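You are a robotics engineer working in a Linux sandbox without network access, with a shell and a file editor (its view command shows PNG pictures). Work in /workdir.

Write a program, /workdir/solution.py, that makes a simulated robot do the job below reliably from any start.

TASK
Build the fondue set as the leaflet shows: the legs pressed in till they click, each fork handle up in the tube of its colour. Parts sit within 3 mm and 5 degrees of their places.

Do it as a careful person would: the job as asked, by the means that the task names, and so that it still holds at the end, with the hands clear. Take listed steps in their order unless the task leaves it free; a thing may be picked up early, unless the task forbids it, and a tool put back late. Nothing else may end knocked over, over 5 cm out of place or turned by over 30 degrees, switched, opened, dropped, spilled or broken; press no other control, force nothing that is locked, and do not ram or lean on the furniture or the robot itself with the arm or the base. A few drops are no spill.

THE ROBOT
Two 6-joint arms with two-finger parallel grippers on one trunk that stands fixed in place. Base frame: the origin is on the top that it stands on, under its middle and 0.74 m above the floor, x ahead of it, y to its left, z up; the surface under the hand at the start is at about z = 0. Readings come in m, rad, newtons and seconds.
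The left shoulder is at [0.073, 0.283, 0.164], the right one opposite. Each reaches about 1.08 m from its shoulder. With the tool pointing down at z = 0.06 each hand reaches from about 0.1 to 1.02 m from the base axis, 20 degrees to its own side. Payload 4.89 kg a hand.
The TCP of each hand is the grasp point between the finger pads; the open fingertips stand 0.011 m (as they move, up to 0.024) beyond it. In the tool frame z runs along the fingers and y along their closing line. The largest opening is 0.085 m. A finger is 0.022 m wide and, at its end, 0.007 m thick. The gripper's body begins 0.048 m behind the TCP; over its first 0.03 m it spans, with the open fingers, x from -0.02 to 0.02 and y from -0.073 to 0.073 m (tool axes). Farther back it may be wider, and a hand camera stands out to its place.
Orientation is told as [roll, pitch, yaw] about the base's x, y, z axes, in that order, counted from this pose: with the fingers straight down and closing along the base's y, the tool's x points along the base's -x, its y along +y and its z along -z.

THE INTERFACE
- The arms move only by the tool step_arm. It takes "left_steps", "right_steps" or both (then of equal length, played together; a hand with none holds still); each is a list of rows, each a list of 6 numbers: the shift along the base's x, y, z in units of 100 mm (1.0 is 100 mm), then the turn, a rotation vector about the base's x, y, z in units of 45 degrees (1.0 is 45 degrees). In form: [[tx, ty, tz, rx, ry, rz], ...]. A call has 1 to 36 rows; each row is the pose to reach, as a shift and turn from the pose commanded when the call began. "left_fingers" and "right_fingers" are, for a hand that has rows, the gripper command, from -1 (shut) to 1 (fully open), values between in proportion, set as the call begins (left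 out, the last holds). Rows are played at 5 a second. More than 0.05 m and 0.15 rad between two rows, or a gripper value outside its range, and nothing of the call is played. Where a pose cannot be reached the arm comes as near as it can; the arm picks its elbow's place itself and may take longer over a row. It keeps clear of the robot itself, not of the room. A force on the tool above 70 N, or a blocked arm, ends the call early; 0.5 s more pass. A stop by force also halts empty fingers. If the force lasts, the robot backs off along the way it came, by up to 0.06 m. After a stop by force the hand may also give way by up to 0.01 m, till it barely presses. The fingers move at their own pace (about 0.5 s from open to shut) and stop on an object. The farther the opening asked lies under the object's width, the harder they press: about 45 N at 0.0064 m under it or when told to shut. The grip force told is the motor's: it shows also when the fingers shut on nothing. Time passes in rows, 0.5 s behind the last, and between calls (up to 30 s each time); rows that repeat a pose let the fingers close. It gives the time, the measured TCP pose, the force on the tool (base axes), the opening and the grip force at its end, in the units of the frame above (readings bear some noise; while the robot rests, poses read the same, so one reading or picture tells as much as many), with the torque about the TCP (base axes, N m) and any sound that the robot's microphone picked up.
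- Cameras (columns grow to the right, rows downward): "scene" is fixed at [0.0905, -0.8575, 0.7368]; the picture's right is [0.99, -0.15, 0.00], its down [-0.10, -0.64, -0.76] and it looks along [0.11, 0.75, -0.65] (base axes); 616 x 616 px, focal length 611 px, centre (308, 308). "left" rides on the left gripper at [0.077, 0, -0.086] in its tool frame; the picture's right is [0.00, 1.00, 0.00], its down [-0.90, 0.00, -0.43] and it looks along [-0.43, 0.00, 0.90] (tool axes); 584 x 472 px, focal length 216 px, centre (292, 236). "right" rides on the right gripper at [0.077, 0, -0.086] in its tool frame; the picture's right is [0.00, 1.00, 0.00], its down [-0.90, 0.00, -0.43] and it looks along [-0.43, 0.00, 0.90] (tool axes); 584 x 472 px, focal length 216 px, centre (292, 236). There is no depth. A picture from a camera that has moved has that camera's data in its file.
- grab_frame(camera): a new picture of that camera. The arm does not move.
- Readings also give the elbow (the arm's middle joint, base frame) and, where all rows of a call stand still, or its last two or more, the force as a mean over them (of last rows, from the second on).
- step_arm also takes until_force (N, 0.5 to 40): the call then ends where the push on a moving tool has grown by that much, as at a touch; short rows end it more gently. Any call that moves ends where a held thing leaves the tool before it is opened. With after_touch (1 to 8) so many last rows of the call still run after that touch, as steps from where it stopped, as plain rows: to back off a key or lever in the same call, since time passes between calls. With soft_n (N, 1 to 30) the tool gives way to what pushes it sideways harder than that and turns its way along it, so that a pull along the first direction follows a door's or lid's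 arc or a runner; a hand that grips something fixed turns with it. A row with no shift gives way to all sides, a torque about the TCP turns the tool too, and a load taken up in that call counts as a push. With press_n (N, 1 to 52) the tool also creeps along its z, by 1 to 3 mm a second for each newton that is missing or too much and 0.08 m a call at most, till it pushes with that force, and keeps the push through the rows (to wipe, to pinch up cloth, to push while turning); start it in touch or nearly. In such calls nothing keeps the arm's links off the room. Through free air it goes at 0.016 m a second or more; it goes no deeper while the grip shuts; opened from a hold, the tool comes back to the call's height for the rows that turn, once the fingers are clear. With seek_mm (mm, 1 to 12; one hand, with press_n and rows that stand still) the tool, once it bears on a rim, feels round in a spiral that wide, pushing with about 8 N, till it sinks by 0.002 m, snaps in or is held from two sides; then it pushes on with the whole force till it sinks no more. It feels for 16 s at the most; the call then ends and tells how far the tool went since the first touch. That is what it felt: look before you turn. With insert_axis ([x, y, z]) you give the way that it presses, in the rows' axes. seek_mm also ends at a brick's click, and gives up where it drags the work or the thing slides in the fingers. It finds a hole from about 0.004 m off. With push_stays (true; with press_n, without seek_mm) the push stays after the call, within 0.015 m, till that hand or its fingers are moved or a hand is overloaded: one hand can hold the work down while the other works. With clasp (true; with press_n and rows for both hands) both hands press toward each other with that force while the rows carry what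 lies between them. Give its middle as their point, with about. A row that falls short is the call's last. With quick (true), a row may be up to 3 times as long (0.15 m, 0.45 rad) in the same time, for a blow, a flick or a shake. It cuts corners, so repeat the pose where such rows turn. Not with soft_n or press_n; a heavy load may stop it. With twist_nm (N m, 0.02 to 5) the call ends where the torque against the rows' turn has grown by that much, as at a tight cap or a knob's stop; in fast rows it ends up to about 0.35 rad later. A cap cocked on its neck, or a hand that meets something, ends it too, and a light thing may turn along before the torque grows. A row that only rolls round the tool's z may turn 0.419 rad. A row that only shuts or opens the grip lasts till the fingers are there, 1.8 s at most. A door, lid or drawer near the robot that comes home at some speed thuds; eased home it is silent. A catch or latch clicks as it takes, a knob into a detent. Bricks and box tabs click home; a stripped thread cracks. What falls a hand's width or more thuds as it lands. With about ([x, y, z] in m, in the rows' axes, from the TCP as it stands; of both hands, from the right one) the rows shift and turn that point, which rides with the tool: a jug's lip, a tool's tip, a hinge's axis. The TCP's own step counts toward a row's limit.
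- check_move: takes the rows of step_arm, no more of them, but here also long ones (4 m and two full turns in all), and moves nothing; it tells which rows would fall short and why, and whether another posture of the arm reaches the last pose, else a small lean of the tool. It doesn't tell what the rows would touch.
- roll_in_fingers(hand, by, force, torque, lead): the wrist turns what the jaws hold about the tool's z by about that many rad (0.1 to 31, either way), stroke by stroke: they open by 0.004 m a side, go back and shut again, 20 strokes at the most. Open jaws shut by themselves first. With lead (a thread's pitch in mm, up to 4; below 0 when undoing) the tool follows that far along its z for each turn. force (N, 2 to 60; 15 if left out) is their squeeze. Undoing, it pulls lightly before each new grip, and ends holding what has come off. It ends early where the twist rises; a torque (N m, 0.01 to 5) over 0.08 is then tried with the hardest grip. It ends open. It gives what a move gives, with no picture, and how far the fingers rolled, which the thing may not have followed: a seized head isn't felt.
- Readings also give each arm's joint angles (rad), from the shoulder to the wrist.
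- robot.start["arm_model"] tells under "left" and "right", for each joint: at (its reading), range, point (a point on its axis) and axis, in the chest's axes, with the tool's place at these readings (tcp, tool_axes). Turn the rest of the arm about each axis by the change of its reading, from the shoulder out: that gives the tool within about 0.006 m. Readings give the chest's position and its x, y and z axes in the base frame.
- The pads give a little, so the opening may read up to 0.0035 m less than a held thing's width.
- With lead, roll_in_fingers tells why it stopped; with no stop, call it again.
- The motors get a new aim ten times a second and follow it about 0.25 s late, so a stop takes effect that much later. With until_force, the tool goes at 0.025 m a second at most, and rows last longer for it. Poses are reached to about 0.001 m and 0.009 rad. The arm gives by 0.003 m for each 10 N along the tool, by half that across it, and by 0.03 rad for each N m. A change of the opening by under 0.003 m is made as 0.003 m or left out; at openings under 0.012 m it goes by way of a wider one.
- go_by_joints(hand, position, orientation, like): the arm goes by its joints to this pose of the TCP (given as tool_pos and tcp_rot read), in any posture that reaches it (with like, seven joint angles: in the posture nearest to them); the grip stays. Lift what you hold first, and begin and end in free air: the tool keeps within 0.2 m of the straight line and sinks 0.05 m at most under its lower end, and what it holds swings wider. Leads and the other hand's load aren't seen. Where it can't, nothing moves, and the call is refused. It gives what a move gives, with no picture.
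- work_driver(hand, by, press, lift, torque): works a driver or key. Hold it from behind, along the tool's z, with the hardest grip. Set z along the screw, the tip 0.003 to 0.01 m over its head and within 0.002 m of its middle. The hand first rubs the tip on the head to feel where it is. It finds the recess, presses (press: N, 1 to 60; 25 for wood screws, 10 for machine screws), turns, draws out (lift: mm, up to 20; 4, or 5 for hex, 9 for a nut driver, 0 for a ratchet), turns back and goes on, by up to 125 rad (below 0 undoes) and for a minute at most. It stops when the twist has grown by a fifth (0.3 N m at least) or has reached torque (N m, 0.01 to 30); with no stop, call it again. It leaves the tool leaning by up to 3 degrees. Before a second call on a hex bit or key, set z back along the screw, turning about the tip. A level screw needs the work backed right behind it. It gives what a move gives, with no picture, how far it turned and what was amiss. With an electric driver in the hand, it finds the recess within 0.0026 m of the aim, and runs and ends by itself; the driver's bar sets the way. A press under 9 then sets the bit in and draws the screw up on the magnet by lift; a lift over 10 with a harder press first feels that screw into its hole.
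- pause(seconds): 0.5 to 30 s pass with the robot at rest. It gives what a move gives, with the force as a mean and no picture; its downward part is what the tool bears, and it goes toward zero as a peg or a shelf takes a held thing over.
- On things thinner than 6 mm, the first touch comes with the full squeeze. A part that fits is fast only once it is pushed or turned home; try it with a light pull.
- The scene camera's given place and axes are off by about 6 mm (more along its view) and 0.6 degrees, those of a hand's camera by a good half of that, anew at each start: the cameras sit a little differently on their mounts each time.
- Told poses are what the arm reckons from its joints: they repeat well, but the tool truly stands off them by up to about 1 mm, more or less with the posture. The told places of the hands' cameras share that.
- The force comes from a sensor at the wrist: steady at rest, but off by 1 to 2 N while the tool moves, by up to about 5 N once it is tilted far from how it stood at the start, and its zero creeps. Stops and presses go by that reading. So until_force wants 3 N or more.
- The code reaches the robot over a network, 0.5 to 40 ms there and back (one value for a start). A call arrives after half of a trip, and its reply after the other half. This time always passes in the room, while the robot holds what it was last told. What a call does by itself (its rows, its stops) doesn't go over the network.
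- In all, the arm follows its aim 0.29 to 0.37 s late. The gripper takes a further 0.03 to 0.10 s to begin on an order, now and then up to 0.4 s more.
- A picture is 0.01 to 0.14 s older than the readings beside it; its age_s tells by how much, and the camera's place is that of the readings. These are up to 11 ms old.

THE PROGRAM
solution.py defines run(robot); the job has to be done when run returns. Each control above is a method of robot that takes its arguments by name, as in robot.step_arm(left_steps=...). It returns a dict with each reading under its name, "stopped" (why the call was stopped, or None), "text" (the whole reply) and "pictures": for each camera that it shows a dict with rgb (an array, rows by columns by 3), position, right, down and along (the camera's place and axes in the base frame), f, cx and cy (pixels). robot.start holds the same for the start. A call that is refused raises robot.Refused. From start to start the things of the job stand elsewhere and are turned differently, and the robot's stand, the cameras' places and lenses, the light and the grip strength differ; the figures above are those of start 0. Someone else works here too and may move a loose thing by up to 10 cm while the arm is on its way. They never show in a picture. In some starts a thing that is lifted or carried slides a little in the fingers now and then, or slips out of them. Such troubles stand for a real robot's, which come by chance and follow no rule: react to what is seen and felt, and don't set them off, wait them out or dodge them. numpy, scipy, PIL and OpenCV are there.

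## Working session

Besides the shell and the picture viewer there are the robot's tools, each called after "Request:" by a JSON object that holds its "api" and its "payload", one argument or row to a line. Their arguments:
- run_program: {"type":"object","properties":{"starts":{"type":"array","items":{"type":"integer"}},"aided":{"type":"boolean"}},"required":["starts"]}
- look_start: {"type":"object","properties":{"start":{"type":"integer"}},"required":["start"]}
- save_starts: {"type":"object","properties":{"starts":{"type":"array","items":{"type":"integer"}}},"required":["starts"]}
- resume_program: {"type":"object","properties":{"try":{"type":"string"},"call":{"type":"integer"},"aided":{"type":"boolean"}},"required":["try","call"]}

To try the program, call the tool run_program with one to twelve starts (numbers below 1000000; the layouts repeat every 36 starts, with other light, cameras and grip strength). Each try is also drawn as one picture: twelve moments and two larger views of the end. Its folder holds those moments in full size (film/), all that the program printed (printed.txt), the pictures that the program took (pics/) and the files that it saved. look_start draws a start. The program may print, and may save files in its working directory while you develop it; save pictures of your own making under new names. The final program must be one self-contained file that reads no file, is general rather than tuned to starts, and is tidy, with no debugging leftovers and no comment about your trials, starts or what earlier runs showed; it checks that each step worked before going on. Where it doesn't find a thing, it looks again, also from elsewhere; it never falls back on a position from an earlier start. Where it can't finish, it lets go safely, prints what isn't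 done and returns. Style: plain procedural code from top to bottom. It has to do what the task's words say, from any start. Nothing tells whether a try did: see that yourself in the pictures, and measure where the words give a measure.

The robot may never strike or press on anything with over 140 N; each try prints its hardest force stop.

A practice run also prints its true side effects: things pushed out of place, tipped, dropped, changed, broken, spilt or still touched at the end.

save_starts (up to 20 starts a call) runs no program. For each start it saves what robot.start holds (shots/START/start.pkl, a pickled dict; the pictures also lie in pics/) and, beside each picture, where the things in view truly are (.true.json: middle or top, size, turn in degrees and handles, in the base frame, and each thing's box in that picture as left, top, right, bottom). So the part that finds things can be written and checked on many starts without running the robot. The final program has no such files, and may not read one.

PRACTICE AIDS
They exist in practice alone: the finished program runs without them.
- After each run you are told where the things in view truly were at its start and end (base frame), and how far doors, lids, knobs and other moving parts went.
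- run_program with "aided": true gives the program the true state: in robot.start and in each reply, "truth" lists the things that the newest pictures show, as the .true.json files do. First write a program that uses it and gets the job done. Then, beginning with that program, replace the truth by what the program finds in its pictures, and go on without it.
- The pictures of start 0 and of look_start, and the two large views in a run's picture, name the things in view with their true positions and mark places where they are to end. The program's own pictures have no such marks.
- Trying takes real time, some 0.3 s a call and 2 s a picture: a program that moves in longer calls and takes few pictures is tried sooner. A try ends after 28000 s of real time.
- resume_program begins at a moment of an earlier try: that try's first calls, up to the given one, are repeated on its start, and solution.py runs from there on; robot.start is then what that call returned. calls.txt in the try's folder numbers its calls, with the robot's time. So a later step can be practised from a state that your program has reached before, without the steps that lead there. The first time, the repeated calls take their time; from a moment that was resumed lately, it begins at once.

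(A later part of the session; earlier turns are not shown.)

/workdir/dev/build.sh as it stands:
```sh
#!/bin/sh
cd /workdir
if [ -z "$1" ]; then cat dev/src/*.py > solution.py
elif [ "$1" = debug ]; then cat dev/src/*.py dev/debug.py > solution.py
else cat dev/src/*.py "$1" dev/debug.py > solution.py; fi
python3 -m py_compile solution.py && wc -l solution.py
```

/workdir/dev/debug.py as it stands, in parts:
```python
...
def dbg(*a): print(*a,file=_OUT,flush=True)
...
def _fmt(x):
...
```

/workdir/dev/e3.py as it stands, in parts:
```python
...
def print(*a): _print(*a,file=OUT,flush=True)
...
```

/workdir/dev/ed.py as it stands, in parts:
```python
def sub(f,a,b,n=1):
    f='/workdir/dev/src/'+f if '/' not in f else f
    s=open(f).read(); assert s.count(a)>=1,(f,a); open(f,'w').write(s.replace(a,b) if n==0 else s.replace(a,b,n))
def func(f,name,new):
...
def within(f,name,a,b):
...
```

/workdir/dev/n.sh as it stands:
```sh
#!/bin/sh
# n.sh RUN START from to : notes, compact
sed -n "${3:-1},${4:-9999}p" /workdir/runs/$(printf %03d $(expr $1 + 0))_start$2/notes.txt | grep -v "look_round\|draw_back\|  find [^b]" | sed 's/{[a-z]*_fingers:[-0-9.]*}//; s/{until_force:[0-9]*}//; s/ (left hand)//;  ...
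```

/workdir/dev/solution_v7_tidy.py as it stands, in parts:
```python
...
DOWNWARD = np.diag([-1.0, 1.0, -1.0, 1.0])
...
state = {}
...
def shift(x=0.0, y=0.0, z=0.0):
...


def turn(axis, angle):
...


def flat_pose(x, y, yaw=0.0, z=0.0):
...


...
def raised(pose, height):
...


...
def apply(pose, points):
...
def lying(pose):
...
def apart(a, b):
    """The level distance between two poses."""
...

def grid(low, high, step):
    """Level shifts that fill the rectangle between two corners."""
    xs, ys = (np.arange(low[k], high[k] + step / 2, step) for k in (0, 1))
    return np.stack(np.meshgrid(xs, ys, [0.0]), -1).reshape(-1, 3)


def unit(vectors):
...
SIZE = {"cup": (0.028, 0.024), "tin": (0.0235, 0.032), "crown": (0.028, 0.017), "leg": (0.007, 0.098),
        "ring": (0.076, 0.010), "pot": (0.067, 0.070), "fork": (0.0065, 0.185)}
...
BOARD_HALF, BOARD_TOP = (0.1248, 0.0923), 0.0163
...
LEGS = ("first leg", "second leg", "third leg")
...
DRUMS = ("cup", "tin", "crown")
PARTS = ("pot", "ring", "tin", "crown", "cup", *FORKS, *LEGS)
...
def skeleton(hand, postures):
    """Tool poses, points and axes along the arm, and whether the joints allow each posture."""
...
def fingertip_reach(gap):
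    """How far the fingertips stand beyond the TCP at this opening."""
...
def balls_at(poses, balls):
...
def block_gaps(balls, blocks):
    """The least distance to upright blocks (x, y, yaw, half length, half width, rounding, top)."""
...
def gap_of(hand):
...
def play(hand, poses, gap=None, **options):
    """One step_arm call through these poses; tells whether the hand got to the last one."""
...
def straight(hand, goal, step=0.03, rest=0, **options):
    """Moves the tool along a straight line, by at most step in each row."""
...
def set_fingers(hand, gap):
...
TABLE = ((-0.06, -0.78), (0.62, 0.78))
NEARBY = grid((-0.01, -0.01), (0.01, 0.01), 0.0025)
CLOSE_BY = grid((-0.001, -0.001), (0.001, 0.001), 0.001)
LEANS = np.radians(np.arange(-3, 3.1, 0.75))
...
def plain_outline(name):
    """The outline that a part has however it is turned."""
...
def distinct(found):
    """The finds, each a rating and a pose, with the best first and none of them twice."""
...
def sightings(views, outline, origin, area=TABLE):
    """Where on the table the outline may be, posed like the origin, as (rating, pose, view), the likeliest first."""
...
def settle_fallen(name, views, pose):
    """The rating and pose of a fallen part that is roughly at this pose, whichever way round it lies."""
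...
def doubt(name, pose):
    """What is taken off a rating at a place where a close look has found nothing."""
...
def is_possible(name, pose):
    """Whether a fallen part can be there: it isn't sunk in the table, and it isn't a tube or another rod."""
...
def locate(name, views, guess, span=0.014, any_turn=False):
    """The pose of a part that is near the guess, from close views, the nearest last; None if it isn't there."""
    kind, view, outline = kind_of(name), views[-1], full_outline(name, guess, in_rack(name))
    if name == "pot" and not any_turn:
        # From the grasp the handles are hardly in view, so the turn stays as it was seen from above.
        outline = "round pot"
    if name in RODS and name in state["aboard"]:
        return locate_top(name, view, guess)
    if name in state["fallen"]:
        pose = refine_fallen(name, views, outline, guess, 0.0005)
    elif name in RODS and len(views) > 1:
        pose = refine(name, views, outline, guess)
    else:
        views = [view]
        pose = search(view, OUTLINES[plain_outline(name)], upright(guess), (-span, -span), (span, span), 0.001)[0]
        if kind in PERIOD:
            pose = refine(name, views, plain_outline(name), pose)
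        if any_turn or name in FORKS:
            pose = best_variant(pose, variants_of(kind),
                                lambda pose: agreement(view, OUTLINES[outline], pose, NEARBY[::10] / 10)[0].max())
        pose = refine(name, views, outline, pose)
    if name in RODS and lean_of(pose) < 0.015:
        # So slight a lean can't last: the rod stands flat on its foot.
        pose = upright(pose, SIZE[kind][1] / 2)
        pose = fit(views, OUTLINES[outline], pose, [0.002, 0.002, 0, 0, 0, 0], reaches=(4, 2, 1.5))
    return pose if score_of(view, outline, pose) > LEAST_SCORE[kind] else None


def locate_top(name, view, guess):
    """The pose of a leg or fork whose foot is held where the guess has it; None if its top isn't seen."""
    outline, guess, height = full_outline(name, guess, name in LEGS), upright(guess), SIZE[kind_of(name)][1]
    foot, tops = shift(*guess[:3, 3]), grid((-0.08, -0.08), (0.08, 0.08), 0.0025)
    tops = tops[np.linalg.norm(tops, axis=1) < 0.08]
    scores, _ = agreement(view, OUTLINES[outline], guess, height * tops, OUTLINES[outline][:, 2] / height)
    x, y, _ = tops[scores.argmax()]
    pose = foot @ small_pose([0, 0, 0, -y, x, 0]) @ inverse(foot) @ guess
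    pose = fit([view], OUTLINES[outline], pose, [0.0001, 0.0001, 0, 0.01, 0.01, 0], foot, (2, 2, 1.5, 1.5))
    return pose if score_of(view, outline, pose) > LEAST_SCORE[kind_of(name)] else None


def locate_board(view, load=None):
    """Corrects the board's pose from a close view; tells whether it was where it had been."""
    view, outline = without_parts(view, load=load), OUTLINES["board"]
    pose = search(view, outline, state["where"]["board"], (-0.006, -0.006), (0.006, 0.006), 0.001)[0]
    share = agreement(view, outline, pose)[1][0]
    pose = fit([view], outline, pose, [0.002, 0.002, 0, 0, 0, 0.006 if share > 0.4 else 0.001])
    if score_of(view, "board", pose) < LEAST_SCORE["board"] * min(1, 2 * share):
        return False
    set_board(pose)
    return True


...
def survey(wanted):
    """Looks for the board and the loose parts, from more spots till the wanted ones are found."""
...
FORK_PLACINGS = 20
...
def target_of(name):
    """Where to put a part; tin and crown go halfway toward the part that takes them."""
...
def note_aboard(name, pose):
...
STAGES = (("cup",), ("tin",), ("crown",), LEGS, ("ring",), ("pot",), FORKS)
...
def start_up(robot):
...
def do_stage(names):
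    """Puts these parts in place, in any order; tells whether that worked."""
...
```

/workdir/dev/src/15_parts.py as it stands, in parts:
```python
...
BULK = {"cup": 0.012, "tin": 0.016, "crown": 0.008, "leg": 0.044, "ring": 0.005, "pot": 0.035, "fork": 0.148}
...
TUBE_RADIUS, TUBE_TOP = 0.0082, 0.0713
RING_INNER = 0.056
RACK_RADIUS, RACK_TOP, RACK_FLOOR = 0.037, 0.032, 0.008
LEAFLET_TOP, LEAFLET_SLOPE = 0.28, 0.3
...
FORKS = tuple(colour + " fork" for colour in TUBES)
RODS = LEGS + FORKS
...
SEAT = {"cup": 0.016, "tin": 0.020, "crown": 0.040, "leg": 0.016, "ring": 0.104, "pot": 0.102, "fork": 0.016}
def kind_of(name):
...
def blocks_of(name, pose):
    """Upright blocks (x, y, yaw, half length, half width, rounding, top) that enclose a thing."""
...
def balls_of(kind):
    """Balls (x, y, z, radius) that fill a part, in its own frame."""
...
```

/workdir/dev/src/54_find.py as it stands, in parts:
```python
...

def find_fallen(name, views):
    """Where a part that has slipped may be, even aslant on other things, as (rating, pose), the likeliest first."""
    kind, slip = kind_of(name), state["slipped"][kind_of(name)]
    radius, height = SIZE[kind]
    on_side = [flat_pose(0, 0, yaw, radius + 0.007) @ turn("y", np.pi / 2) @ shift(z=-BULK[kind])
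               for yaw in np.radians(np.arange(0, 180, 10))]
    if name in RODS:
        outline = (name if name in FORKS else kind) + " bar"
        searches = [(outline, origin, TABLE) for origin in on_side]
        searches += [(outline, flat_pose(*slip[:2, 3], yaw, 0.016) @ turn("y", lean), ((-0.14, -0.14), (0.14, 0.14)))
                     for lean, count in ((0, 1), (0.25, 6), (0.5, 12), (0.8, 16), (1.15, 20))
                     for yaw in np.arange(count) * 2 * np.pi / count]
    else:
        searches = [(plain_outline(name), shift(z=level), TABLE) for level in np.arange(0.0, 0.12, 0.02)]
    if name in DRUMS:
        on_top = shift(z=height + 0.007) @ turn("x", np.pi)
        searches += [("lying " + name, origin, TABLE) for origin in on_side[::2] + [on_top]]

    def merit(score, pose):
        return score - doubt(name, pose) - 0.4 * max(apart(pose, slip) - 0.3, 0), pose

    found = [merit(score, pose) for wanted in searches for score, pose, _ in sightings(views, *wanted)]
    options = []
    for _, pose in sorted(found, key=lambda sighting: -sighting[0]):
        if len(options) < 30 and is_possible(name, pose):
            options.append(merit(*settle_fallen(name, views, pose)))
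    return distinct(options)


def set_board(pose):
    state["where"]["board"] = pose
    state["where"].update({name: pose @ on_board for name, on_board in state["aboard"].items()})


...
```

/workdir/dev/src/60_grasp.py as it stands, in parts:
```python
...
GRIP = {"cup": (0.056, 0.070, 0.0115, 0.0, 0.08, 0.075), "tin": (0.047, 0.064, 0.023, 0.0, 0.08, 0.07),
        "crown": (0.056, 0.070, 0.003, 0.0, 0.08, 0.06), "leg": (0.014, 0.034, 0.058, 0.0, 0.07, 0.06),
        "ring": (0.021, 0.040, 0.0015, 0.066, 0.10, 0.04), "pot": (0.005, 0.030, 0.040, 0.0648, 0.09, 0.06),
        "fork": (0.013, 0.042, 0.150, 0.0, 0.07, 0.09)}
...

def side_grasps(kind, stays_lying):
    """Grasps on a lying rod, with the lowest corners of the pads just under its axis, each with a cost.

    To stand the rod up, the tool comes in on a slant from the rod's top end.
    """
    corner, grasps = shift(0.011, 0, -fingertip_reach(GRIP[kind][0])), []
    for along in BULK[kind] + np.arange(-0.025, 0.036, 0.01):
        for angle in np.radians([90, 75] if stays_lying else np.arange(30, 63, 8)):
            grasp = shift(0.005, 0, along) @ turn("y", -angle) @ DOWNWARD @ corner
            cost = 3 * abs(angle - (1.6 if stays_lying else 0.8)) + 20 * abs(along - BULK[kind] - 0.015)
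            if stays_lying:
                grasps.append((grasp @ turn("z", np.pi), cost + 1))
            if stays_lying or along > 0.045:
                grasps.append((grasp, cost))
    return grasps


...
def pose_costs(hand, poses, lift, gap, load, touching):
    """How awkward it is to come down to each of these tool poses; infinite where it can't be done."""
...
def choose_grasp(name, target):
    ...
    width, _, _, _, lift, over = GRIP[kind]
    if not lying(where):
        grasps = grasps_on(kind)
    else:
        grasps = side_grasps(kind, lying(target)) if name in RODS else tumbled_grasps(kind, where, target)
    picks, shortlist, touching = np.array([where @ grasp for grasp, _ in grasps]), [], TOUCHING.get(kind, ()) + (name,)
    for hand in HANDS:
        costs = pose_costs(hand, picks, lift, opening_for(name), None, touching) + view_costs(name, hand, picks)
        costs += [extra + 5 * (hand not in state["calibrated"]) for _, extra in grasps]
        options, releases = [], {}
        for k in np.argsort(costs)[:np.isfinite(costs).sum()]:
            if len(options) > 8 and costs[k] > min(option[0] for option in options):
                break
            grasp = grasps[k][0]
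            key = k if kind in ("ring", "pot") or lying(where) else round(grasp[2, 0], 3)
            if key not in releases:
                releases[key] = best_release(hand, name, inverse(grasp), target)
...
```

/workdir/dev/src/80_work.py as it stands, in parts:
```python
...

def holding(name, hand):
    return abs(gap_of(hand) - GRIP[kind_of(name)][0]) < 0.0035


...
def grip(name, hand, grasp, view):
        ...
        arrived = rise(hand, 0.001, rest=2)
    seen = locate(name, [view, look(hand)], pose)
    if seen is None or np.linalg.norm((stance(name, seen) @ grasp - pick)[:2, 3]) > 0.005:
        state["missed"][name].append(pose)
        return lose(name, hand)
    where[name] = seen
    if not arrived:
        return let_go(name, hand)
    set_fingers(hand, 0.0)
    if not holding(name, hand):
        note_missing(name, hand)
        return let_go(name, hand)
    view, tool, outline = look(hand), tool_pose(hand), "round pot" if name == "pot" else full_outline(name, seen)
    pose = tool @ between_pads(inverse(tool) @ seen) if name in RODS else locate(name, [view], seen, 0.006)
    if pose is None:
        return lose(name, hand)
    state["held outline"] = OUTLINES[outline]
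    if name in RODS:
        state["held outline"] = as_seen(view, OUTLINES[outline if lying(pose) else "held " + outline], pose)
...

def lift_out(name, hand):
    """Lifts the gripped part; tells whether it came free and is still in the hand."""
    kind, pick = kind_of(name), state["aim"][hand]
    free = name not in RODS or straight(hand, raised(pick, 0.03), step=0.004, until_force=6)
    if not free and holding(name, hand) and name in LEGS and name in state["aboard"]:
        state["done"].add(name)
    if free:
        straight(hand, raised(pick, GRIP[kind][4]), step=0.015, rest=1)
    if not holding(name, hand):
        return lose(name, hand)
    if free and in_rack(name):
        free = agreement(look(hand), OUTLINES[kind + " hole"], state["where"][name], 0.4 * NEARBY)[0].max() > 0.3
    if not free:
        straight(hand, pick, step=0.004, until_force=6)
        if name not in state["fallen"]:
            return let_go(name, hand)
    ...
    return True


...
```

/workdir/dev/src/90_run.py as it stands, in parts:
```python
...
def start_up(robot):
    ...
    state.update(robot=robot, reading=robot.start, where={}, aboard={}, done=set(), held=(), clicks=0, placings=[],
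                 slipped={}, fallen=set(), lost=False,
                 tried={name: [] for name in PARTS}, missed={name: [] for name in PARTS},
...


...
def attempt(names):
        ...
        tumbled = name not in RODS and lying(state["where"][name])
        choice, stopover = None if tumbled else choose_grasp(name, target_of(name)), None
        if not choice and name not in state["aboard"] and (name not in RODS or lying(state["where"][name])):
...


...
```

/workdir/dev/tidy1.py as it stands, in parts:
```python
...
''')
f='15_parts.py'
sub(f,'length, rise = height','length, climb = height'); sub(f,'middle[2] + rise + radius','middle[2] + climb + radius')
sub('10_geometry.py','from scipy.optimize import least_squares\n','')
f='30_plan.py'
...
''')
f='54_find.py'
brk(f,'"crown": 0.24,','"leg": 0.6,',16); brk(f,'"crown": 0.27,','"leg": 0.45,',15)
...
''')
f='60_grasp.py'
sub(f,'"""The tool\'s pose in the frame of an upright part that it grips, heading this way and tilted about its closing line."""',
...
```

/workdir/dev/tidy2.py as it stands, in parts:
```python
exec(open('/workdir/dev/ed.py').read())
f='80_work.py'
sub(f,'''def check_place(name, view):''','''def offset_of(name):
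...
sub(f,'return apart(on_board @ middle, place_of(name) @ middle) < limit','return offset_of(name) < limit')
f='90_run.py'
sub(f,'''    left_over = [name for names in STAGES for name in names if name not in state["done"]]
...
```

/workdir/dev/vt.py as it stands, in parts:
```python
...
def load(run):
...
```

View /tmp/f.jpg

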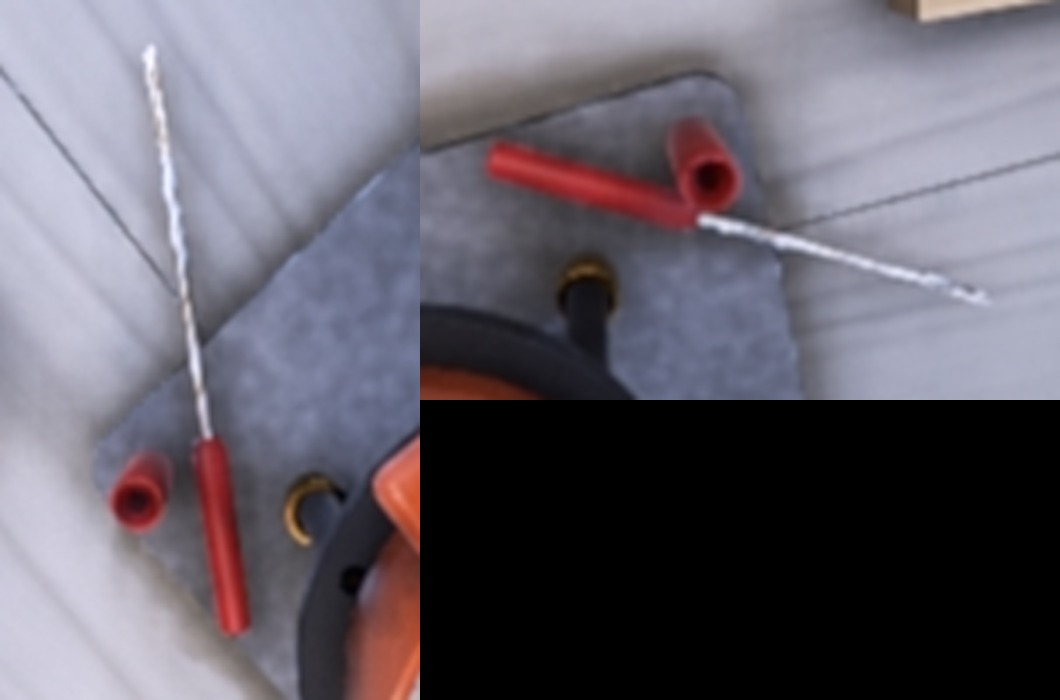

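```bash
cd /workdir; rm -rf dev/src_v7; cp -r dev/src dev/src_v7; cat > dev/ed8.py <<'EOF'
exec(open('/workdir/dev/ed.py').read())
sub('15_parts.py','RING_INNER = 0.056\n','RING_INNER, POT_FLOOR = 0.056, 0.005\nSTEM_TOP, STEM_WIDTH = 0.112, 0.005\n')
f='60_grasp.py'
func(f,'side_grasps','''
def side_grasp(kind, along, angle):
    """A grasp on a lying rod, at this angle from its top end, with the pads' lowest corners just under its axis."""
    corner = shift(0.011 if angle < 1.6 else -0.011, 0, -fingertip_reach(GRIP[kind][0]))
    return shift(0.005, 0, along) @ turn("y", -angle) @ DOWNWARD @ corner


def side_grasps(kind, stays_lying):
    """Grasps on a lying rod, each with a cost; to stand the rod up, the tool comes in on a slant from its top end."""
    places = [(along, 20 * abs(along - BULK[kind] - 0.015)) for along in BULK[kind] + np.arange(-0.025, 0.036, 0.01)]
    if not stays_lying:
        return [(side_grasp(kind, along, angle), cost + 3 * abs(angle - 0.8))
                for along, cost in places if along > 0.045 for angle in np.radians(np.arange(30, 63, 8))]
    if kind == "fork":
        places += [(along, 4 - 20 * along) for along in np.arange(0.03, STEM_TOP - 0.02, 0.014)]
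    return [(side_grasp(kind, along, angle) @ turn("z", roll), cost + 3 * abs(angle - 1.6) + (roll > 0))
            for along, cost in places for angle in np.radians([90, 75, 105, 55, 125]) for roll in (0, np.pi)]


def width_at(name, grasp):
    """The width that the pads close on."""
    by_stem = name in FORKS and apply(grasp, [0, 0, 0.02])[2] < STEM_TOP - 0.005
    return STEM_WIDTH if by_stem else GRIP[kind_of(name)][0]


def drawn_out(name, tool):
    """The pose of the tool that grips a fallen rod, once it has drawn the rod out from under the ring and the pot."""
    where, balls = state["where"], balls_of(kind_of(name))
    cover = [block for part in ("ring", "pot") if part in state["aboard"] for block in blocks_of(part, where[part])]
    balls = balls[apply(where[name], balls[:, :3])[:, 2] < SEAT["ring"]]
    if name not in RODS or not lying(where[name]) or not cover or not len(balls):
        return tool
    way = unit(where[name][:3, 2] * [1, 1, 0])
    way *= np.sign(way @ (tool - where["board"])[:3, 3])
    shifts = np.array([shift(*length * way) for length in np.arange(0.0, 0.2, 0.01)])
    return shifts[np.argmax(block_gaps(balls_at(shifts @ where[name], balls), cover) > 0.003)] @ tool
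''')
within(f,'choose_grasp','''        costs += [extra + 5''','''        if name in RODS and lying(where):
            drawn = np.array([drawn_out(name, raised(pick, 0.01)) for pick in picks])
            costs += 0.2 * pose_costs(hand, drawn, lift - 0.01, width, None, touching)
        costs += [extra + 5''')
f='80_work.py'
func(f,'holding','''
def holding(hand):
    return abs(gap_of(hand) - state["width"]) < 0.0035
''')
sub(f,'holding(name, hand)','holding(hand)',0)
within(f,'grip','''    set_fingers(hand, 0.0)
''','''    set_fingers(hand, 0.0)
    state["width"] = width_at(name, grasp)
''')
within(f,'lift_out','''    free = name not in RODS or straight(hand, raised(pick, 0.03), step=0.004, until_force=6)
''','''    free, clear = True, drawn_out(name, pick)
    if apart(clear, pick) > 0:
        free = all(straight(hand, raised(pose, 0.01), step=0.004, until_force=6) for pose in (pick, clear))
    free = free and (name not in RODS or straight(hand, raised(clear, 0.03), step=0.004, until_force=6))
''')
within(f,'lift_out','straight(hand, raised(pick, GRIP[kind][4]), step=0.015, rest=1)','straight(hand, raised(clear, GRIP[kind][4]), step=0.015, rest=1)')
sub('90_run.py','slipped={}, fallen=set(), lost=False,','width=0.0, slipped={}, fallen=set(), lost=False,')
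f='54_find.py'
s=open('/workdir/dev/src/'+f).read(); print(s[s.index('def find_fallen'):s.index('def set_board')])
EOF
python3 dev/ed8.py
```

```text
def find_fallen(name, views):
    """Where a part that has slipped may be, even aslant on other things, as (rating, pose), the likeliest first."""
    kind, slip = kind_of(name), state["slipped"][kind_of(name)]
    radius, height = SIZE[kind]
    on_side = [flat_pose(0, 0, yaw, radius + 0.007) @ turn("y", np.pi / 2) @ shift(z=-BULK[kind])
               for yaw in np.radians(np.arange(0, 180, 10))]
    if name in RODS:
        outline = (name if name in FORKS else kind) + " bar"
        searches = [(outline, origin, TABLE) for origin in on_side]
        searches += [(outline, flat_pose(*slip[:2, 3], yaw, 0.016) @ turn("y", lean), ((-0.14, -0.14), (0.14, 0.14)))
                     for lean, count in ((0, 1), (0.25, 6), (0.5, 12), (0.8, 16), (1.15, 20))
                     for yaw in np.arange(count) * 2 * np.pi / count]
    else:
        searches = [(plain_outline(name), shift(z=level), TABLE) for level in np.arange(0.0, 0.12, 0.02)]
    if name in DRUMS:
        on_top = shift(z=height + 0.007) @ turn("x", np.pi)
        searches += [("lying " + name, origin, TABLE) for origin in on_side[::2] + [on_top]]

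    def merit(score, pose):
        return score - doubt(name, pose) - 0.4 * max(apart(pose, slip) - 0.3, 0), pose

    found = [merit(score, pose) for wanted in searches for score, pose, _ in sightings(views, *wanted)]
    options = []
    for _, pose in sorted(found, key=lambda sighting: -sighting[0]):
        if len(options) < 30 and is_possible(name, pose):
            options.append(merit(*settle_fallen(name, views, pose)))
    return distinct(options)
```

Request:
{"api": "save_starts", "payload": {
  "starts": [25]
}}

```text
shots/25: start.pkl, pics/000_scene.true.json, pics/000_right.true.json, pics/000_left.true.json
```

```bash
cd /workdir; cat > dev/ed9.py <<'EOF'
exec(open('/workdir/dev/ed.py').read())
f='54_find.py'
func(f,'find_fallen','''
def on_side(kind, level):
    """The ways, up to half a turn, in which a part can lie on its side at this height."""
    return [flat_pose(0, 0, yaw, level + SIZE[kind][0]) @ turn("y", np.pi / 2) @ shift(z=-BULK[kind])
            for yaw in np.radians(np.arange(0, 180, 10))]


def aslant(foot):
    """The ways in which a rod can stand or lean with its foot at this point."""
    return [shift(*foot) @ turn("z", yaw) @ turn("y", lean)
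            for lean, count in ((0, 1), (0.25, 6), (0.5, 12), (0.8, 16), (1.15, 20))
            for yaw in np.arange(count) * 2 * np.pi / count]


def landings_of(name):
    """The ways in which a part that has slipped may have landed, as (outline, pose, area of its level shifts)."""
    kind, slip = kind_of(name), state["slipped"][kind_of(name)]
    if name in RODS:
        poses = [(pose, TABLE) for pose in on_side(kind, 0.007)]
        poses += [(pose, square(0.14)) for pose in aslant([*slip[:2, 3], BOARD_TOP])]
        if "pot" in state["aboard"]:
            pot = state["where"]["pot"]
            poses += [(pose, square(0.056)) for pose in aslant(apply(pot, [0, 0, POT_FLOOR]))]
            poses += [(pot @ pose, square(0.08)) for pose in on_side(kind, SIZE["pot"][1])]
        return [((name if name in FORKS else kind) + " bar", pose, area) for pose, area in poses]
    landings = [(plain_outline(name), shift(z=level), TABLE) for level in np.arange(0.0, 0.12, 0.02)]
    if name in DRUMS:
        on_top = shift(z=SIZE[kind][1] + 0.007) @ turn("x", np.pi)
        landings += [("lying " + name, pose, TABLE) for pose in on_side(kind, 0.007)[::2] + [on_top]]
    return landings


def find_fallen(name, views):
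    """Where a part that has slipped may be, even aslant on other things, as (rating, pose), the likeliest first."""
    def merit(score, pose):
        return score - doubt(name, pose) - 0.4 * max(apart(pose, state["slipped"][kind_of(name)]) - 0.3, 0), pose

    found = [merit(score, pose) for landing in landings_of(name) for score, pose, _ in sightings(views, *landing)]
    options = []
    for _, pose in sorted(found, key=lambda sighting: -sighting[0]):
        if len(options) < 30 and is_possible(name, pose):
            options.append(merit(*settle_fallen(name, views, pose)))
    return distinct(options)
''')
sub('10_geometry.py','def grid(low','''def square(half):
    """The two corners of a square round the origin."""
    return (-half, -half), (half, half)


def grid(low''')
sub(f,'grid((-0.01, -0.01), (0.01, 0.01), 0.0025)','grid(*square(0.01), 0.0025)')
sub(f,'grid((-0.001, -0.001), (0.001, 0.001), 0.001)','grid(*square(0.001), 0.001)')
sub(f,'(-span, -span), (span, span)','*square(span)')
sub(f,'grid((-0.08, -0.08), (0.08, 0.08), 0.0025)','grid(*square(0.08), 0.0025)')
sub(f,'(-0.006, -0.006), (0.006, 0.006)','*square(0.006)')
EOF
python3 dev/ed9.py; sh dev/build.sh debug; python3 - <<'EOF'
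import pickle,numpy as np
s=pickle.load(open('/workdir/shots/25/start.pkl','rb'))
base={h:list(s['arm_model'][h]['point'][0]) for h in('left','right')}
open('/workdir/dev/e17.py','w').write(f'''
# probe: resume start 25 after the red fork has fallen
CAP=700
def run(robot):
    class R: start=dict(robot.start,arm_model={{h:{{"point":[b]}} for h,b in {base}.items()}})
    start_up(R); state['robot']=robot
    state['where']['board']=flat_pose(.381,.139,np.radians(-90)); state['where']['leaflet']=shift(.505)
    for n in PARTS:
        if n!='red fork': note_aboard(n,target_of(n)); state['done'].add(n)
    for n,p in zip(LEGS,((.276,.456),(.27,.401),(.264,.347))): state['where'][n+"'s rack"]=flat_pose(*p,0,.008)
    for n,p in zip(FORKS,((.45,.566),(.297,.628),(.348,.607),(.399,.587))): state['where'][n+"'s rack"]=flat_pose(*p,0,.008)
    state['slipped']['fork']=state['aim']['left']; state['lost']=True
    print(do_stage(FORKS))
''')
EOF
sh dev/build.sh dev/e17.py
```

```text
1968 solution.py
1981 solution.py
```

Request:
{"api": "resume_program", "payload": {
  "try": "033_start25",
  "call": 476,
  "aided": true
}}

```text
start 25: the program ran to its end; ended at 1233 s after 186 calls; force stops 0; side effects: none; picture: runs/035_start25/film.png
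truly, at the start (base frame, m): basalt board middle [0.381, 0.139, 0.036], turned -90.0 degrees; burner cup middle [0.219, -0.066, 0.012], turned -65.0 degrees; fuel tin middle [0.158, 0.054, 0.016], turned -17.0 degrees; flame crown middle [0.179, -0.331, 0.009], turned 117.0 degrees; stand ring middle [0.426, 0.41, 0.005], turned 168.0 degrees; enamel caquelon middle [0.384, -0.159, 0.035], turned -110.0 degrees; green dipping fork middle [0.297, 0.628, 0.101], turned -112.0 degrees; blue dipping fork middle [0.348, 0.607, 0.101], turned -112.0 degrees; yellow dipping fork middle [0.399, 0.587, 0.101], turned -112.0 degrees; red dipping fork middle [0.45, 0.566, 0.101], turned -112.0 degrees; stand leg middle [0.276, 0.456, 0.057], turned 84.0 degrees; stand leg middle [0.27, 0.401, 0.057], turned 84.0 degrees; stand leg middle [0.264, 0.347, 0.057], turned 84.0 degrees; leaflet middle [0.605, 0.087, 0.133], turned -86.0 degrees
truly, at the end (base frame, m): basalt board middle [0.381, 0.139, 0.036], turned -90.0 degrees; burner cup middle [0.382, 0.14, 0.028], turned -54.0 degrees; flame crown middle [0.381, 0.14, 0.049], turned -153.0 degrees; stand ring middle [0.381, 0.14, 0.109], turned 150.0 degrees; enamel caquelon middle [0.382, 0.14, 0.137], turned -90.0 degrees; green dipping fork middle [0.452, 0.245, 0.109], turned -171.0 degrees; blue dipping fork middle [0.309, 0.034, 0.109], turned 159.0 degrees; yellow dipping fork middle [0.454, 0.036, 0.109], turned -178.0 degrees; red dipping fork middle [0.309, 0.244, 0.109], turned -108.0 degrees; stand leg middle [0.348, 0.196, 0.065], turned 39.0 degrees; stand leg middle [0.349, 0.082, 0.065], turned 68.0 degrees; stand leg middle [0.447, 0.14, 0.065], turned 114.0 degrees; leg rack middle [0.27, 0.401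, 0.016], turned -96.0 degrees; leaflet middle [0.605, 0.087, 0.133], turned -86.0 degrees; fork rack middle [0.372, 0.598, 0.016], turned -22.0 degrees
True
```

```bash
cd /workdir; python3 dev/s.py 35; grep -n "install\|inspected\|choose_stop\|fallen" runs/035_start25/notes.txt | cut -c1-150 | head -12; W=130 sh dev/n.sh 35 25 60 112 | grep -v "find\|^#.*take_trip" | head -40
```

```text
25 n=185 t=1232.8 cpu 55.35 CALFAIL S@10 r i0.45 CALFAIL CALFAIL S@45 r CALFAIL stopover|red:l90 SLIP@83 FAIL@71 S@88 r i0.77|red:r46 err2.8,-1.2@109 err2.8,-1.7@112 seek@128 seek@141 err0.7,4.4@159 t|red:l t 
    FINAL cup 1.4/0 tin 0.0/0 cro 1.0/0 rin 1.0/0 caq 1.4/0/y0 gre 1.4/0 blu 0.0/0 yel 2.2/0 red 0.0/0 True
22:  fallen red fork [[0.3614 <375.6 310.3 3.9 y-112.2 l49.4>] [0.3506 <356.7 283.1 -2.3 y-112.7 l41.2>] [0.3299 <365.4 328.0 96.1 y64.4 l109.8>]] ERR
26:  inspected red fork [0.4521 <387.5 330.4 6.9 y-101.5 l73.7>] ERR -1.6 -0.5 9.8 tilt 90
66:  choose_stopover [red fork] -> [[left <-19.2 0.0 75.0 y180.0 l90.0> [arr arr]] <320.0 -117.5 6.5 y-90.0 l90.0>]  
71:>>> install [red fork left <-19.2 0.0 75.0 y180.0 l90.0> <320.0 -117.5 6.5 y-90.0 l90.0>]
87:<<< install  -> False  
100:  fallen red fork [[0.6755 <331.3 -110.8 15.5 y90.3 l92.1>] [0.4778 <359.4 -406.0 16.7 y-80.2 l91.2>] [0.391 <333.2 -130.7 -3.1 y-89.6 l84.2>]] ER
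104:  inspected red fork [0.7729 <332.3 -110.2 7.8 y-88.8 l89.1>] ERR 1.6 0.3 2.2 tilt 90
108:>>> install [red fork right <-20.0 0.0 171.9 y180.0 l134.0> None]
161:<<< install  -> False  (1.8s)
165:>>> install [red fork left <0.0 0.0 174.2 y-105.0 l180.0> None]
181:<<< install  -> False  
183:>>> install [red fork left <0.0 0.0 174.2 y-75.0 l180.0> None]
<<< calibrate  -> False  
choose_stopover [red fork] -> [[left <-19.2 0.0 75.0 y180.0 l90.0> [arr arr]] <320.0 -117.5 6.5 y-90.0 l90.0>]  
#85 attempt:1808 r t=1006.4 p=[0.4417 -0.3838 0.3596] F=[-0.1 0.3 0.2] g=0.0853  
#86 attempt:1808 l t=1010.0 p=[0.3848 0.3822 0.3602] F=[0.1 0.1 -1.1] g=0.0853  
#87 attempt:1808 l t=1013.7 p=[0.369 0.313 0.3602] F=[0.1 -0.2 -1.1] g=0.0853  
#88 attempt:1808 l t=1017.4 p=[0.3528 0.2733 0.1162] F=[0.4 -0.4 0.1] g=0.0853  
>>> install [red fork left <-19.2 0.0 75.0 y180.0 l90.0> <320.0 -117.5 6.5 y-90.0 l90.0>]
locate red fork v39 score 0.42 <387.3 330.5 6.8 y-101.5 l73.7> ERR -1.7 -0.4 9.8 tilt 90
#90 grip:1595 l t=1018.4 p=[0.3529 0.2731 0.1066] F=[-0.2 -0.2 -0.8] g=0.0223  
#91 grip:1596 l t=1022.1 p=[0.353 0.2736 0.0461] F=[0.5 -0.8 -0.5] g=0.0223  
locate red fork v40 score 0.33 <386.5 331.0 6.8 y-101.5 l73.7> ERR -2.0 -0.2 9.8 tilt 90
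#93 grip:1606 l t=1023.9 p=[0.353 0.2736 0.0461] F=[0.3 -0.7 -0.5] g=0.004  
#95 grip:1621 l t=1025.4 p=[0.353 0.2736 0.0461] F=[0.4 -0.7 -0.3] g=0.004  
grip [red fork left <-19.2 0.0 75.0 y180.0 l90.0> v39] -> <74.8 0.0 19.2 y91.0 l90.1>  
#96 lift_out:1631 l t=1027.6 p=[0.3525 0.2733 0.0761] F=[-0.6 -0.3 -1.3] g=0.004  
#97 lift_out:1635 l t=1029.1 p=[0.3527 0.2736 0.1165] F=[0.0 -0.5 -1.0] g=0.004  
lift_out [red fork left] -> True  
#98 carry:1654 l t=1034.1 p=[0.3222 -0.1922 0.1154] F=[-0.3 -0.3 -1.0] g=0.004  
#99 lower:1662 l t=1039.4 p=[0.3219 -0.1917 0.0429] F=[-0.3 -0.6 -0.7] g=0.0  ['heard: thud' 'stopped in row 25: the held thing le
lower [red fork left <321.9 -192.3 25.5 y90.0 l174.4>] -> False  
#100 let_go:1554 l t=1041.5 p=[0.3219 -0.1918 0.0427] F=[-0.3 -0.5 -0.4] g=0.0418  
#101 rise:497 l t=1043.2 p=[0.3218 -0.1917 0.1132] F=[-0.8 0.3 -1.4] g=0.0418  
<<< install  -> False  
>>> survey [[red fork green fork blue fork yellow fork]]
fallen red fork [[0.6755 <331.3 -110.8 15.5 y90.3 l92.1>] [0.4778 <359.4 -406.0 16.7 y-80.2 l91.2>] [0.391 <333.2 -130.7 -3.1 y-89
inspected red fork [0.7729 <332.3 -110.2 7.8 y-88.8 l89.1>] ERR 1.6 0.3 2.2 tilt 90
<<< survey  -> None  (17.5s)
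#122 attempt:1808 l t=1102.9 p=[0.5805 0.2865 0.4198] F=[-0.6 -0.8 -1.0] g=0.0853  
#123 attempt:1808 r t=1106.4 p=[0.3342 -0.2813 0.101] F=[0.3 1.6 -0.7] g=0.0853  
>>> install [red fork right <-20.0 0.0 171.9 y180.0 l134.0> None]
locate red fork v51 score 0.89 <333.7 -111.7 7.7 y-88.8 l89.1> ERR 2.8 -1.2 2.2 tilt 90
#125 grip:1595 r t=1108.0 p=[0.3354 -0.2835 0.0905] F=[0.3 1.7 -0.9] g=0.022  
#126 grip:1596 r t=1111.7 p=[0.3357 -0.2832 0.0302] F=[0.2 1.2 -0.8] g=0.022  
locate red fork v52 score 0.77 <333.7 -112.2 7.8 y-88.8 l89.1> ERR 2.8 -1.7 2.2 tilt 90
```

```bash
cd /workdir; cat > dev/e18.py <<'EOF'
# ---- development probe: every fork is dropped once, somewhere along its carry
CAP=1500; FORK_PLACINGS=1; STAGES=(LEGS,('ring',),('pot',),FORKS)
_dropped=set(); _follow=follow
def follow(hand,route,gap=None):
    name=state['held'][0] if state['held'] else None
    if name in FORKS and name not in _dropped and gap_of(hand)<.02:
        _dropped.add(name); rng=np.random.default_rng(int(abs(state['robot'].start['right_tool_pos'][0]*1e4))+len(_dropped)*1000)
        P=skeleton(hand,route)['poses']; way=np.r_[0,np.cumsum(np.linalg.norm(np.diff(P[:,:3,3],axis=0),axis=1))]
        k=max(2,int(np.searchsorted(way,way[-1]*min(rng.uniform(.4,1.1),1)))+1)
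        _follow(hand,route[:k]); A=state['aim'][hand]; v=(P[min(k,len(P)-1)]-P[k-2])[:3,3]*[1,1,0]; v=unit(v)*.03*(np.linalg.norm(v)>.004)
        play(hand,[shift(*v)@A,shift(*v*1.5)@A],.026); dbg('DROPPED',name,'carry',_fmt(state['aim'][hand]))
        play(hand,[state['aim'][hand]]*3); play(hand,[raised(state['aim'][hand],.03)]*4,0.0)
        return False
    return _follow(hand,route,gap)
def build():
    survey(PARTS)
    all(do_stage(names) for names in STAGES)
EOF
sh dev/build.sh dev/e18.py
```

```text
1985 solution.py
```

Request:
{"api": "run_program", "payload": {
  "starts": [1,3,5,7,9,11],
  "aided": true
}}

```text
start 1: the program ran to its end; ended at 1867 s after 674 calls; force stops 0; side effects: none; picture: runs/036_start1/film.png
truly, at the start (base frame, m): basalt board middle [0.124, -0.192, 0.036], turned 93.0 degrees; burner cup middle [0.374, -0.135, 0.012], turned 63.0 degrees; flame crown middle [0.463, -0.28, 0.009], turned -154.0 degrees; stand ring middle [0.372, 0.087, 0.005], turned -75.0 degrees; enamel caquelon middle [0.392, -0.52, 0.035], turned -2.0 degrees; green dipping fork middle [0.149, 0.292, 0.101], turned -100.0 degrees; blue dipping fork middle [0.204, 0.283, 0.101], turned -100.0 degrees; yellow dipping fork middle [0.258, 0.274, 0.101], turned -100.0 degrees; red dipping fork middle [0.31, 0.264, 0.101], turned -100.0 degrees; stand leg middle [0.208, 0.183, 0.057], turned 81.0 degrees; stand leg middle [0.199, 0.129, 0.057], turned 81.0 degrees; stand leg middle [0.19, 0.074, 0.057], turned 81.0 degrees; leaflet middle [0.629, -0.135, 0.133], turned -92.0 degrees; leg rack middle [0.199, 0.129, 0.016], turned -99.0 degrees; fork rack middle [0.231, 0.278, 0.016], turned -10.0 degrees
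truly, at the end (base frame, m): basalt board middle [0.129, -0.179, 0.036], turned 98.0 degrees; burner cup middle [0.374, -0.135, 0.012], turned 63.0 degrees; fuel tin middle [0.234, -0.463, 0.016], turned -81.0 degrees; flame crown middle [0.463, -0.28, 0.009], turned -154.0 degrees; stand ring middle [0.129, -0.179, 0.109], turned -142.0 degrees; enamel caquelon middle [0.128, -0.18, 0.137], turned -81.0 degrees; green dipping fork middle [0.336, -0.005, 0.007], turned 88.0 degrees; blue dipping fork middle [0.153, 0.017, 0.007], turned -69.0 degrees; yellow dipping fork middle [0.039, -0.082, 0.109], turned 133.0 degrees; red dipping fork middle [0.217, -0.269, 0.109], turned -179.0 degrees; stand leg middle [0.169, -0.231, 0.065], turned 44.0 degrees
EXCEPTION RuntimeError('cap')

start 3: the program ran to its end; ended at 785 s after 369 calls; force stops 1, the hardest at 70 N; side effects: none; picture: runs/036_start3/film.png
truly, at the start (base frame, m): basalt board middle [0.365, -0.033, 0.036], turned -9.0 degrees; burner cup middle [0.114, -0.275, 0.012], turned -7.0 degrees; fuel tin middle [0.405, -0.2, 0.016], turned -130.0 degrees; flame crown middle [0.211, -0.439, 0.009], turned -133.0 degrees; stand ring middle [0.321, 0.207, 0.005], turned -83.0 degrees; enamel caquelon middle [0.414, -0.358, 0.035], turned 78.0 degrees; green dipping fork middle [0.275, 0.452, 0.101], turned -121.0 degrees; blue dipping fork middle [0.322, 0.424, 0.101], turned -121.0 degrees; yellow dipping fork middle [0.369, 0.396, 0.101], turned -121.0 degrees; red dipping fork middle [0.417, 0.368, 0.101], turned -121.0 degrees; stand leg middle [0.156, 0.213, 0.057], turned 80.0 degrees; stand leg middle [0.146, 0.159, 0.057], turned 80.0 degrees; leaflet middle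 [0.627, -0.056, 0.133], turned -91.0 degrees; fork rack middle [0.346, 0.41, 0.016], turned -31.0 degrees; leg rack middle [0.156, 0.213, 0.016], turned -100.0 degrees
truly, at the end (base frame, m): basalt board middle [0.365, -0.033, 0.036], turned -9.0 degrees; burner cup middle [0.114, -0.275, 0.012], turned -7.0 degrees; fuel tin middle [0.405, -0.2, 0.016], turned -130.0 degrees; flame crown middle [0.211, -0.439, 0.009], turned -133.0 degrees; stand ring middle [0.365, -0.033, 0.109], turned -129.0 degrees; enamel caquelon middle [0.366, -0.032, 0.137], turned 171.0 degrees; green dipping fork middle [0.276, 0.052, 0.109], turned -146.0 degrees; blue dipping fork middle [0.457, -0.121, 0.109], turned -159.0 degrees; yellow dipping fork middle [0.517, 0.125, 0.007], turned 5.0 degrees; red dipping fork middle [0.246, -0.089, 0.109], turned 175.0 degrees; stand leg middle [0.375, 0.032, 0.065], turned 41.0 degrees; stand leg middle [0.416, -0.075, 0.065], turned 26.0 degrees; stand leg middle [0.303, -0.056, 0.065], turned 71.0 degrees; leg rack middle [0.156, 0.213, 0.016], turned -100.0 degrees
Not done; these parts are not in place: red fork, green fork, yellow fork

start 5: the program ran to its end; ended at 625 s after 337 calls; force stops 0; side effects: none; picture: runs/036_start5/film.png
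truly, at the start (base frame, m): basalt board middle [0.353, 0.154, 0.036], turned -84.0 degrees; burner cup middle [0.159, 0.074, 0.012], turned -73.0 degrees; fuel tin middle [0.156, -0.122, 0.016], turned 170.0 degrees; flame crown middle [0.162, -0.231, 0.009], turned 113.0 degrees; stand ring middle [0.384, 0.405, 0.005], turned 5.0 degrees; enamel caquelon middle [0.359, -0.199, 0.035], turned -93.0 degrees; green dipping fork middle [0.168, 0.576, 0.101], turned -73.0 degrees; blue dipping fork middle [0.22, 0.592, 0.101], turned -73.0 degrees; yellow dipping fork middle [0.273, 0.608, 0.101], turned -73.0 degrees; red dipping fork middle [0.325, 0.624, 0.101], turned -73.0 degrees; stand leg middle [0.238, 0.459, 0.057], turned 89.0 degrees; stand leg middle [0.238, 0.404, 0.057], turned 89.0 degrees; stand leg middle [0.237, 0.349, 0.057], turned 89.0 degrees; leaflet middle [0.615, 0.195, 0.133], turned -82.0 degrees
truly, at the end (base frame, m): basalt board middle [0.353, 0.154, 0.036], turned -85.0 degrees; burner cup middle [0.159, 0.074, 0.012], turned -73.0 degrees; fuel tin middle [0.156, -0.122, 0.016], turned 170.0 degrees; flame crown middle [0.162, -0.231, 0.009], turned 113.0 degrees; stand ring middle [0.353, 0.154, 0.109], turned -85.0 degrees; enamel caquelon middle [0.353, 0.154, 0.137], turned -84.0 degrees; green dipping fork middle [0.415, 0.269, 0.109], turned -140.0 degrees; blue dipping fork middle [0.294, 0.039, 0.109], turned -161.0 degrees; yellow dipping fork middle [0.439, 0.056, 0.109], turned -170.0 degrees; red dipping fork middle [0.275, 0.25, 0.109], turned -126.0 degrees; stand leg middle [0.314, 0.208, 0.065], turned -130.0 degrees; stand leg middle [0.418, 0.16, 0.065], turned 81.0 degrees; leaflet middle [0.615, 0.195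, 0.133], turned -82.0 degrees; leg rack middle [0.238, 0.404, 0.016], turned -90.0 degrees
Not done; these parts are not in place: red fork, green fork, blue fork, yellow fork

start 7: the program ran to its end; ended at 911 s after 461 calls; force stops 1, the hardest at 70 N; side effects: none; picture: runs/036_start7/film.png
truly, at the start (base frame, m): basalt board middle [0.351, -0.033, 0.036], turned 164.0 degrees; fuel tin middle [0.374, -0.449, 0.016], turned -70.0 degrees; stand ring middle [0.381, 0.237, 0.005], turned -93.0 degrees; enamel caquelon middle [0.42, -0.287, 0.035], turned 69.0 degrees; green dipping fork middle [0.23, 0.422, 0.101], turned -107.0 degrees; blue dipping fork middle [0.282, 0.406, 0.101], turned -107.0 degrees; yellow dipping fork middle [0.335, 0.389, 0.101], turned -107.0 degrees; red dipping fork middle [0.387, 0.373, 0.101], turned -107.0 degrees; stand leg middle [0.225, 0.245, 0.057], turned 67.0 degrees; stand leg middle [0.203, 0.194, 0.057], turned 67.0 degrees; stand leg middle [0.182, 0.144, 0.057], turned 67.0 degrees; leaflet middle [0.646, -0.044, 0.133], turned -90.0 degrees; fork rack middle [0.309, 0.398, 0.016], turned -17.0 degrees
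truly, at the end (base frame, m): basalt board middle [0.351, -0.033, 0.036], turned 164.0 degrees; burner cup middle [0.206, -0.223, 0.012], turned -85.0 degrees; fuel tin middle [0.374, -0.449, 0.016], turned -70.0 degrees; flame crown middle [0.179, -0.306, 0.009], turned -179.0 degrees; stand ring middle [0.352, -0.033, 0.109], turned -76.0 degrees; enamel caquelon middle [0.353, -0.034, 0.137], turned 163.0 degrees; green dipping fork middle [0.429, -0.128, 0.109], turned 85.0 degrees; blue dipping fork middle [0.272, 0.069, 0.109], turned 158.0 degrees; yellow dipping fork middle [0.233, -0.07, 0.109], turned 173.0 degrees; red dipping fork middle [0.471, 0.003, 0.109], turned -27.0 degrees; stand leg middle [0.333, -0.096, 0.065], turned 65.0 degrees; stand leg middle [0.305, 0.015, 0.065], turned 51.0 degrees; leg rack middle [0.204, 0.194, 0.016], turned -113.0 degrees
Not done; these parts are not in place: red fork, green fork, blue fork, yellow fork

start 9: the program ran to its end; ended at 918 s after 447 calls; force stops 0; side effects: none; picture: runs/036_start9/film.png
truly, at the start (base frame, m): basalt board middle [0.213, -0.117, 0.036], turned 167.0 degrees; burner cup middle [0.436, -0.15, 0.012], turned -32.0 degrees; fuel tin middle [0.188, -0.336, 0.016], turned -49.0 degrees; flame crown middle [0.257, -0.451, 0.009], turned 20.0 degrees; stand ring middle [0.378, 0.159, 0.005], turned 121.0 degrees; enamel caquelon middle [0.455, -0.416, 0.035], turned 172.0 degrees; green dipping fork middle [0.322, 0.362, 0.101], turned -104.0 degrees; blue dipping fork middle [0.376, 0.349, 0.101], turned -104.0 degrees; yellow dipping fork middle [0.429, 0.335, 0.101], turned -104.0 degrees; red dipping fork middle [0.482, 0.322, 0.101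], turned -104.0 degrees; stand leg middle [0.173, 0.182, 0.057], turned 110.0 degrees; stand leg middle [0.191, 0.13, 0.057], turned 110.0 degrees; stand leg middle [0.21, 0.078, 0.057], turned 110.0 degrees; fork rack middle [0.402, 0.342, 0.016], turned -14.0 degrees; leaflet middle [0.647, -0.003, 0.133], turned -88.0 degrees
truly, at the end (base frame, m): basalt board middle [0.213, -0.117, 0.036], turned 167.0 degrees; burner cup middle [0.436, -0.15, 0.012], turned -32.0 degrees; fuel tin middle [0.188, -0.336, 0.016], turned -49.0 degrees; stand ring middle [0.213, -0.117, 0.109], turned 47.0 degrees; enamel caquelon middle [0.214, -0.117, 0.137], turned 167.0 degrees; green dipping fork middle [0.302, -0.209, 0.109], turned -81.0 degrees; blue dipping fork middle [0.128, -0.018, 0.109], turned 166.0 degrees; yellow dipping fork middle [0.091, -0.16, 0.109], turned -94.0 degrees; red dipping fork middle [0.334, -0.068, 0.109], turned 31.0 degrees; stand leg middle [0.165, -0.072, 0.065], turned 97.0 degrees; leg rack middle [0.191, 0.13, 0.016], turned -70.0 degrees
Not done; these parts are not in place: red fork, green fork, blue fork, yellow fork

start 11: the program ran to its end; ended at 1102 s after 506 calls; force stops 0; side effects: none; picture: runs/036_start11/film.png
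truly, at the start (base frame, m): basalt board middle [0.234, -0.059, 0.036], turned -11.0 degrees; burner cup middle [0.244, -0.469, 0.012], turned 168.0 degrees; fuel tin middle [0.457, -0.06, 0.016], turned -8.0 degrees; flame crown middle [0.148, -0.285, 0.009], turned -118.0 degrees; stand ring middle [0.326, 0.2, 0.005], turned 133.0 degrees; enamel caquelon middle [0.313, -0.347, 0.035], turned 0.0 degrees; green dipping fork middle [0.343, 0.363, 0.101], turned -52.0 degrees; blue dipping fork middle [0.386, 0.397, 0.101], turned -52.0 degrees; yellow dipping fork middle [0.429, 0.432, 0.101], turned -52.0 degrees; red dipping fork middle [0.472, 0.466, 0.101], turned -52.0 degrees; stand leg middle [0.142, 0.212, 0.057], turned 81.0 degrees; stand leg middle [0.134, 0.157, 0.057], turned 81.0 degrees; stand leg middle [0.126, 0.103, 0.057], turned 81.0 degrees; leaflet middle [0.646, -0.054, 0.133], turned -94.0 degrees; fork rack middle [0.408, 0.415, 0.016], turned 38.0 degrees
truly, at the end (base frame, m): basalt board middle [0.187, -0.112, 0.036], turned -12.0 degrees; burner cup middle [0.244, -0.469, 0.012], turned 168.0 degrees; fuel tin middle [0.457, -0.06, 0.016], turned -8.0 degrees; flame crown middle [0.148, -0.285, 0.009], turned -118.0 degrees; stand ring middle [0.187, -0.113, 0.109], turned 108.0 degrees; enamel caquelon middle [0.187, -0.113, 0.137], turned -13.0 degrees; green dipping fork middle [0.101, -0.024, 0.109], turned 75.0 degrees; blue dipping fork middle [0.27, -0.207, 0.109], turned -103.0 degrees; yellow dipping fork middle [0.302, -0.061, 0.109], turned -19.0 degrees; red dipping fork middle [0.071, -0.162, 0.109], turned -146.0 degrees; stand leg middle [0.236, -0.157, 0.065], turned 68.0 degrees; stand leg middle [0.124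, -0.133, 0.065], turned 69.0 degrees; leg rack middle [0.134, 0.157, 0.016], turned -99.0 degrees
Not done; these parts are not in place: green fork, blue fork, yellow fork
```

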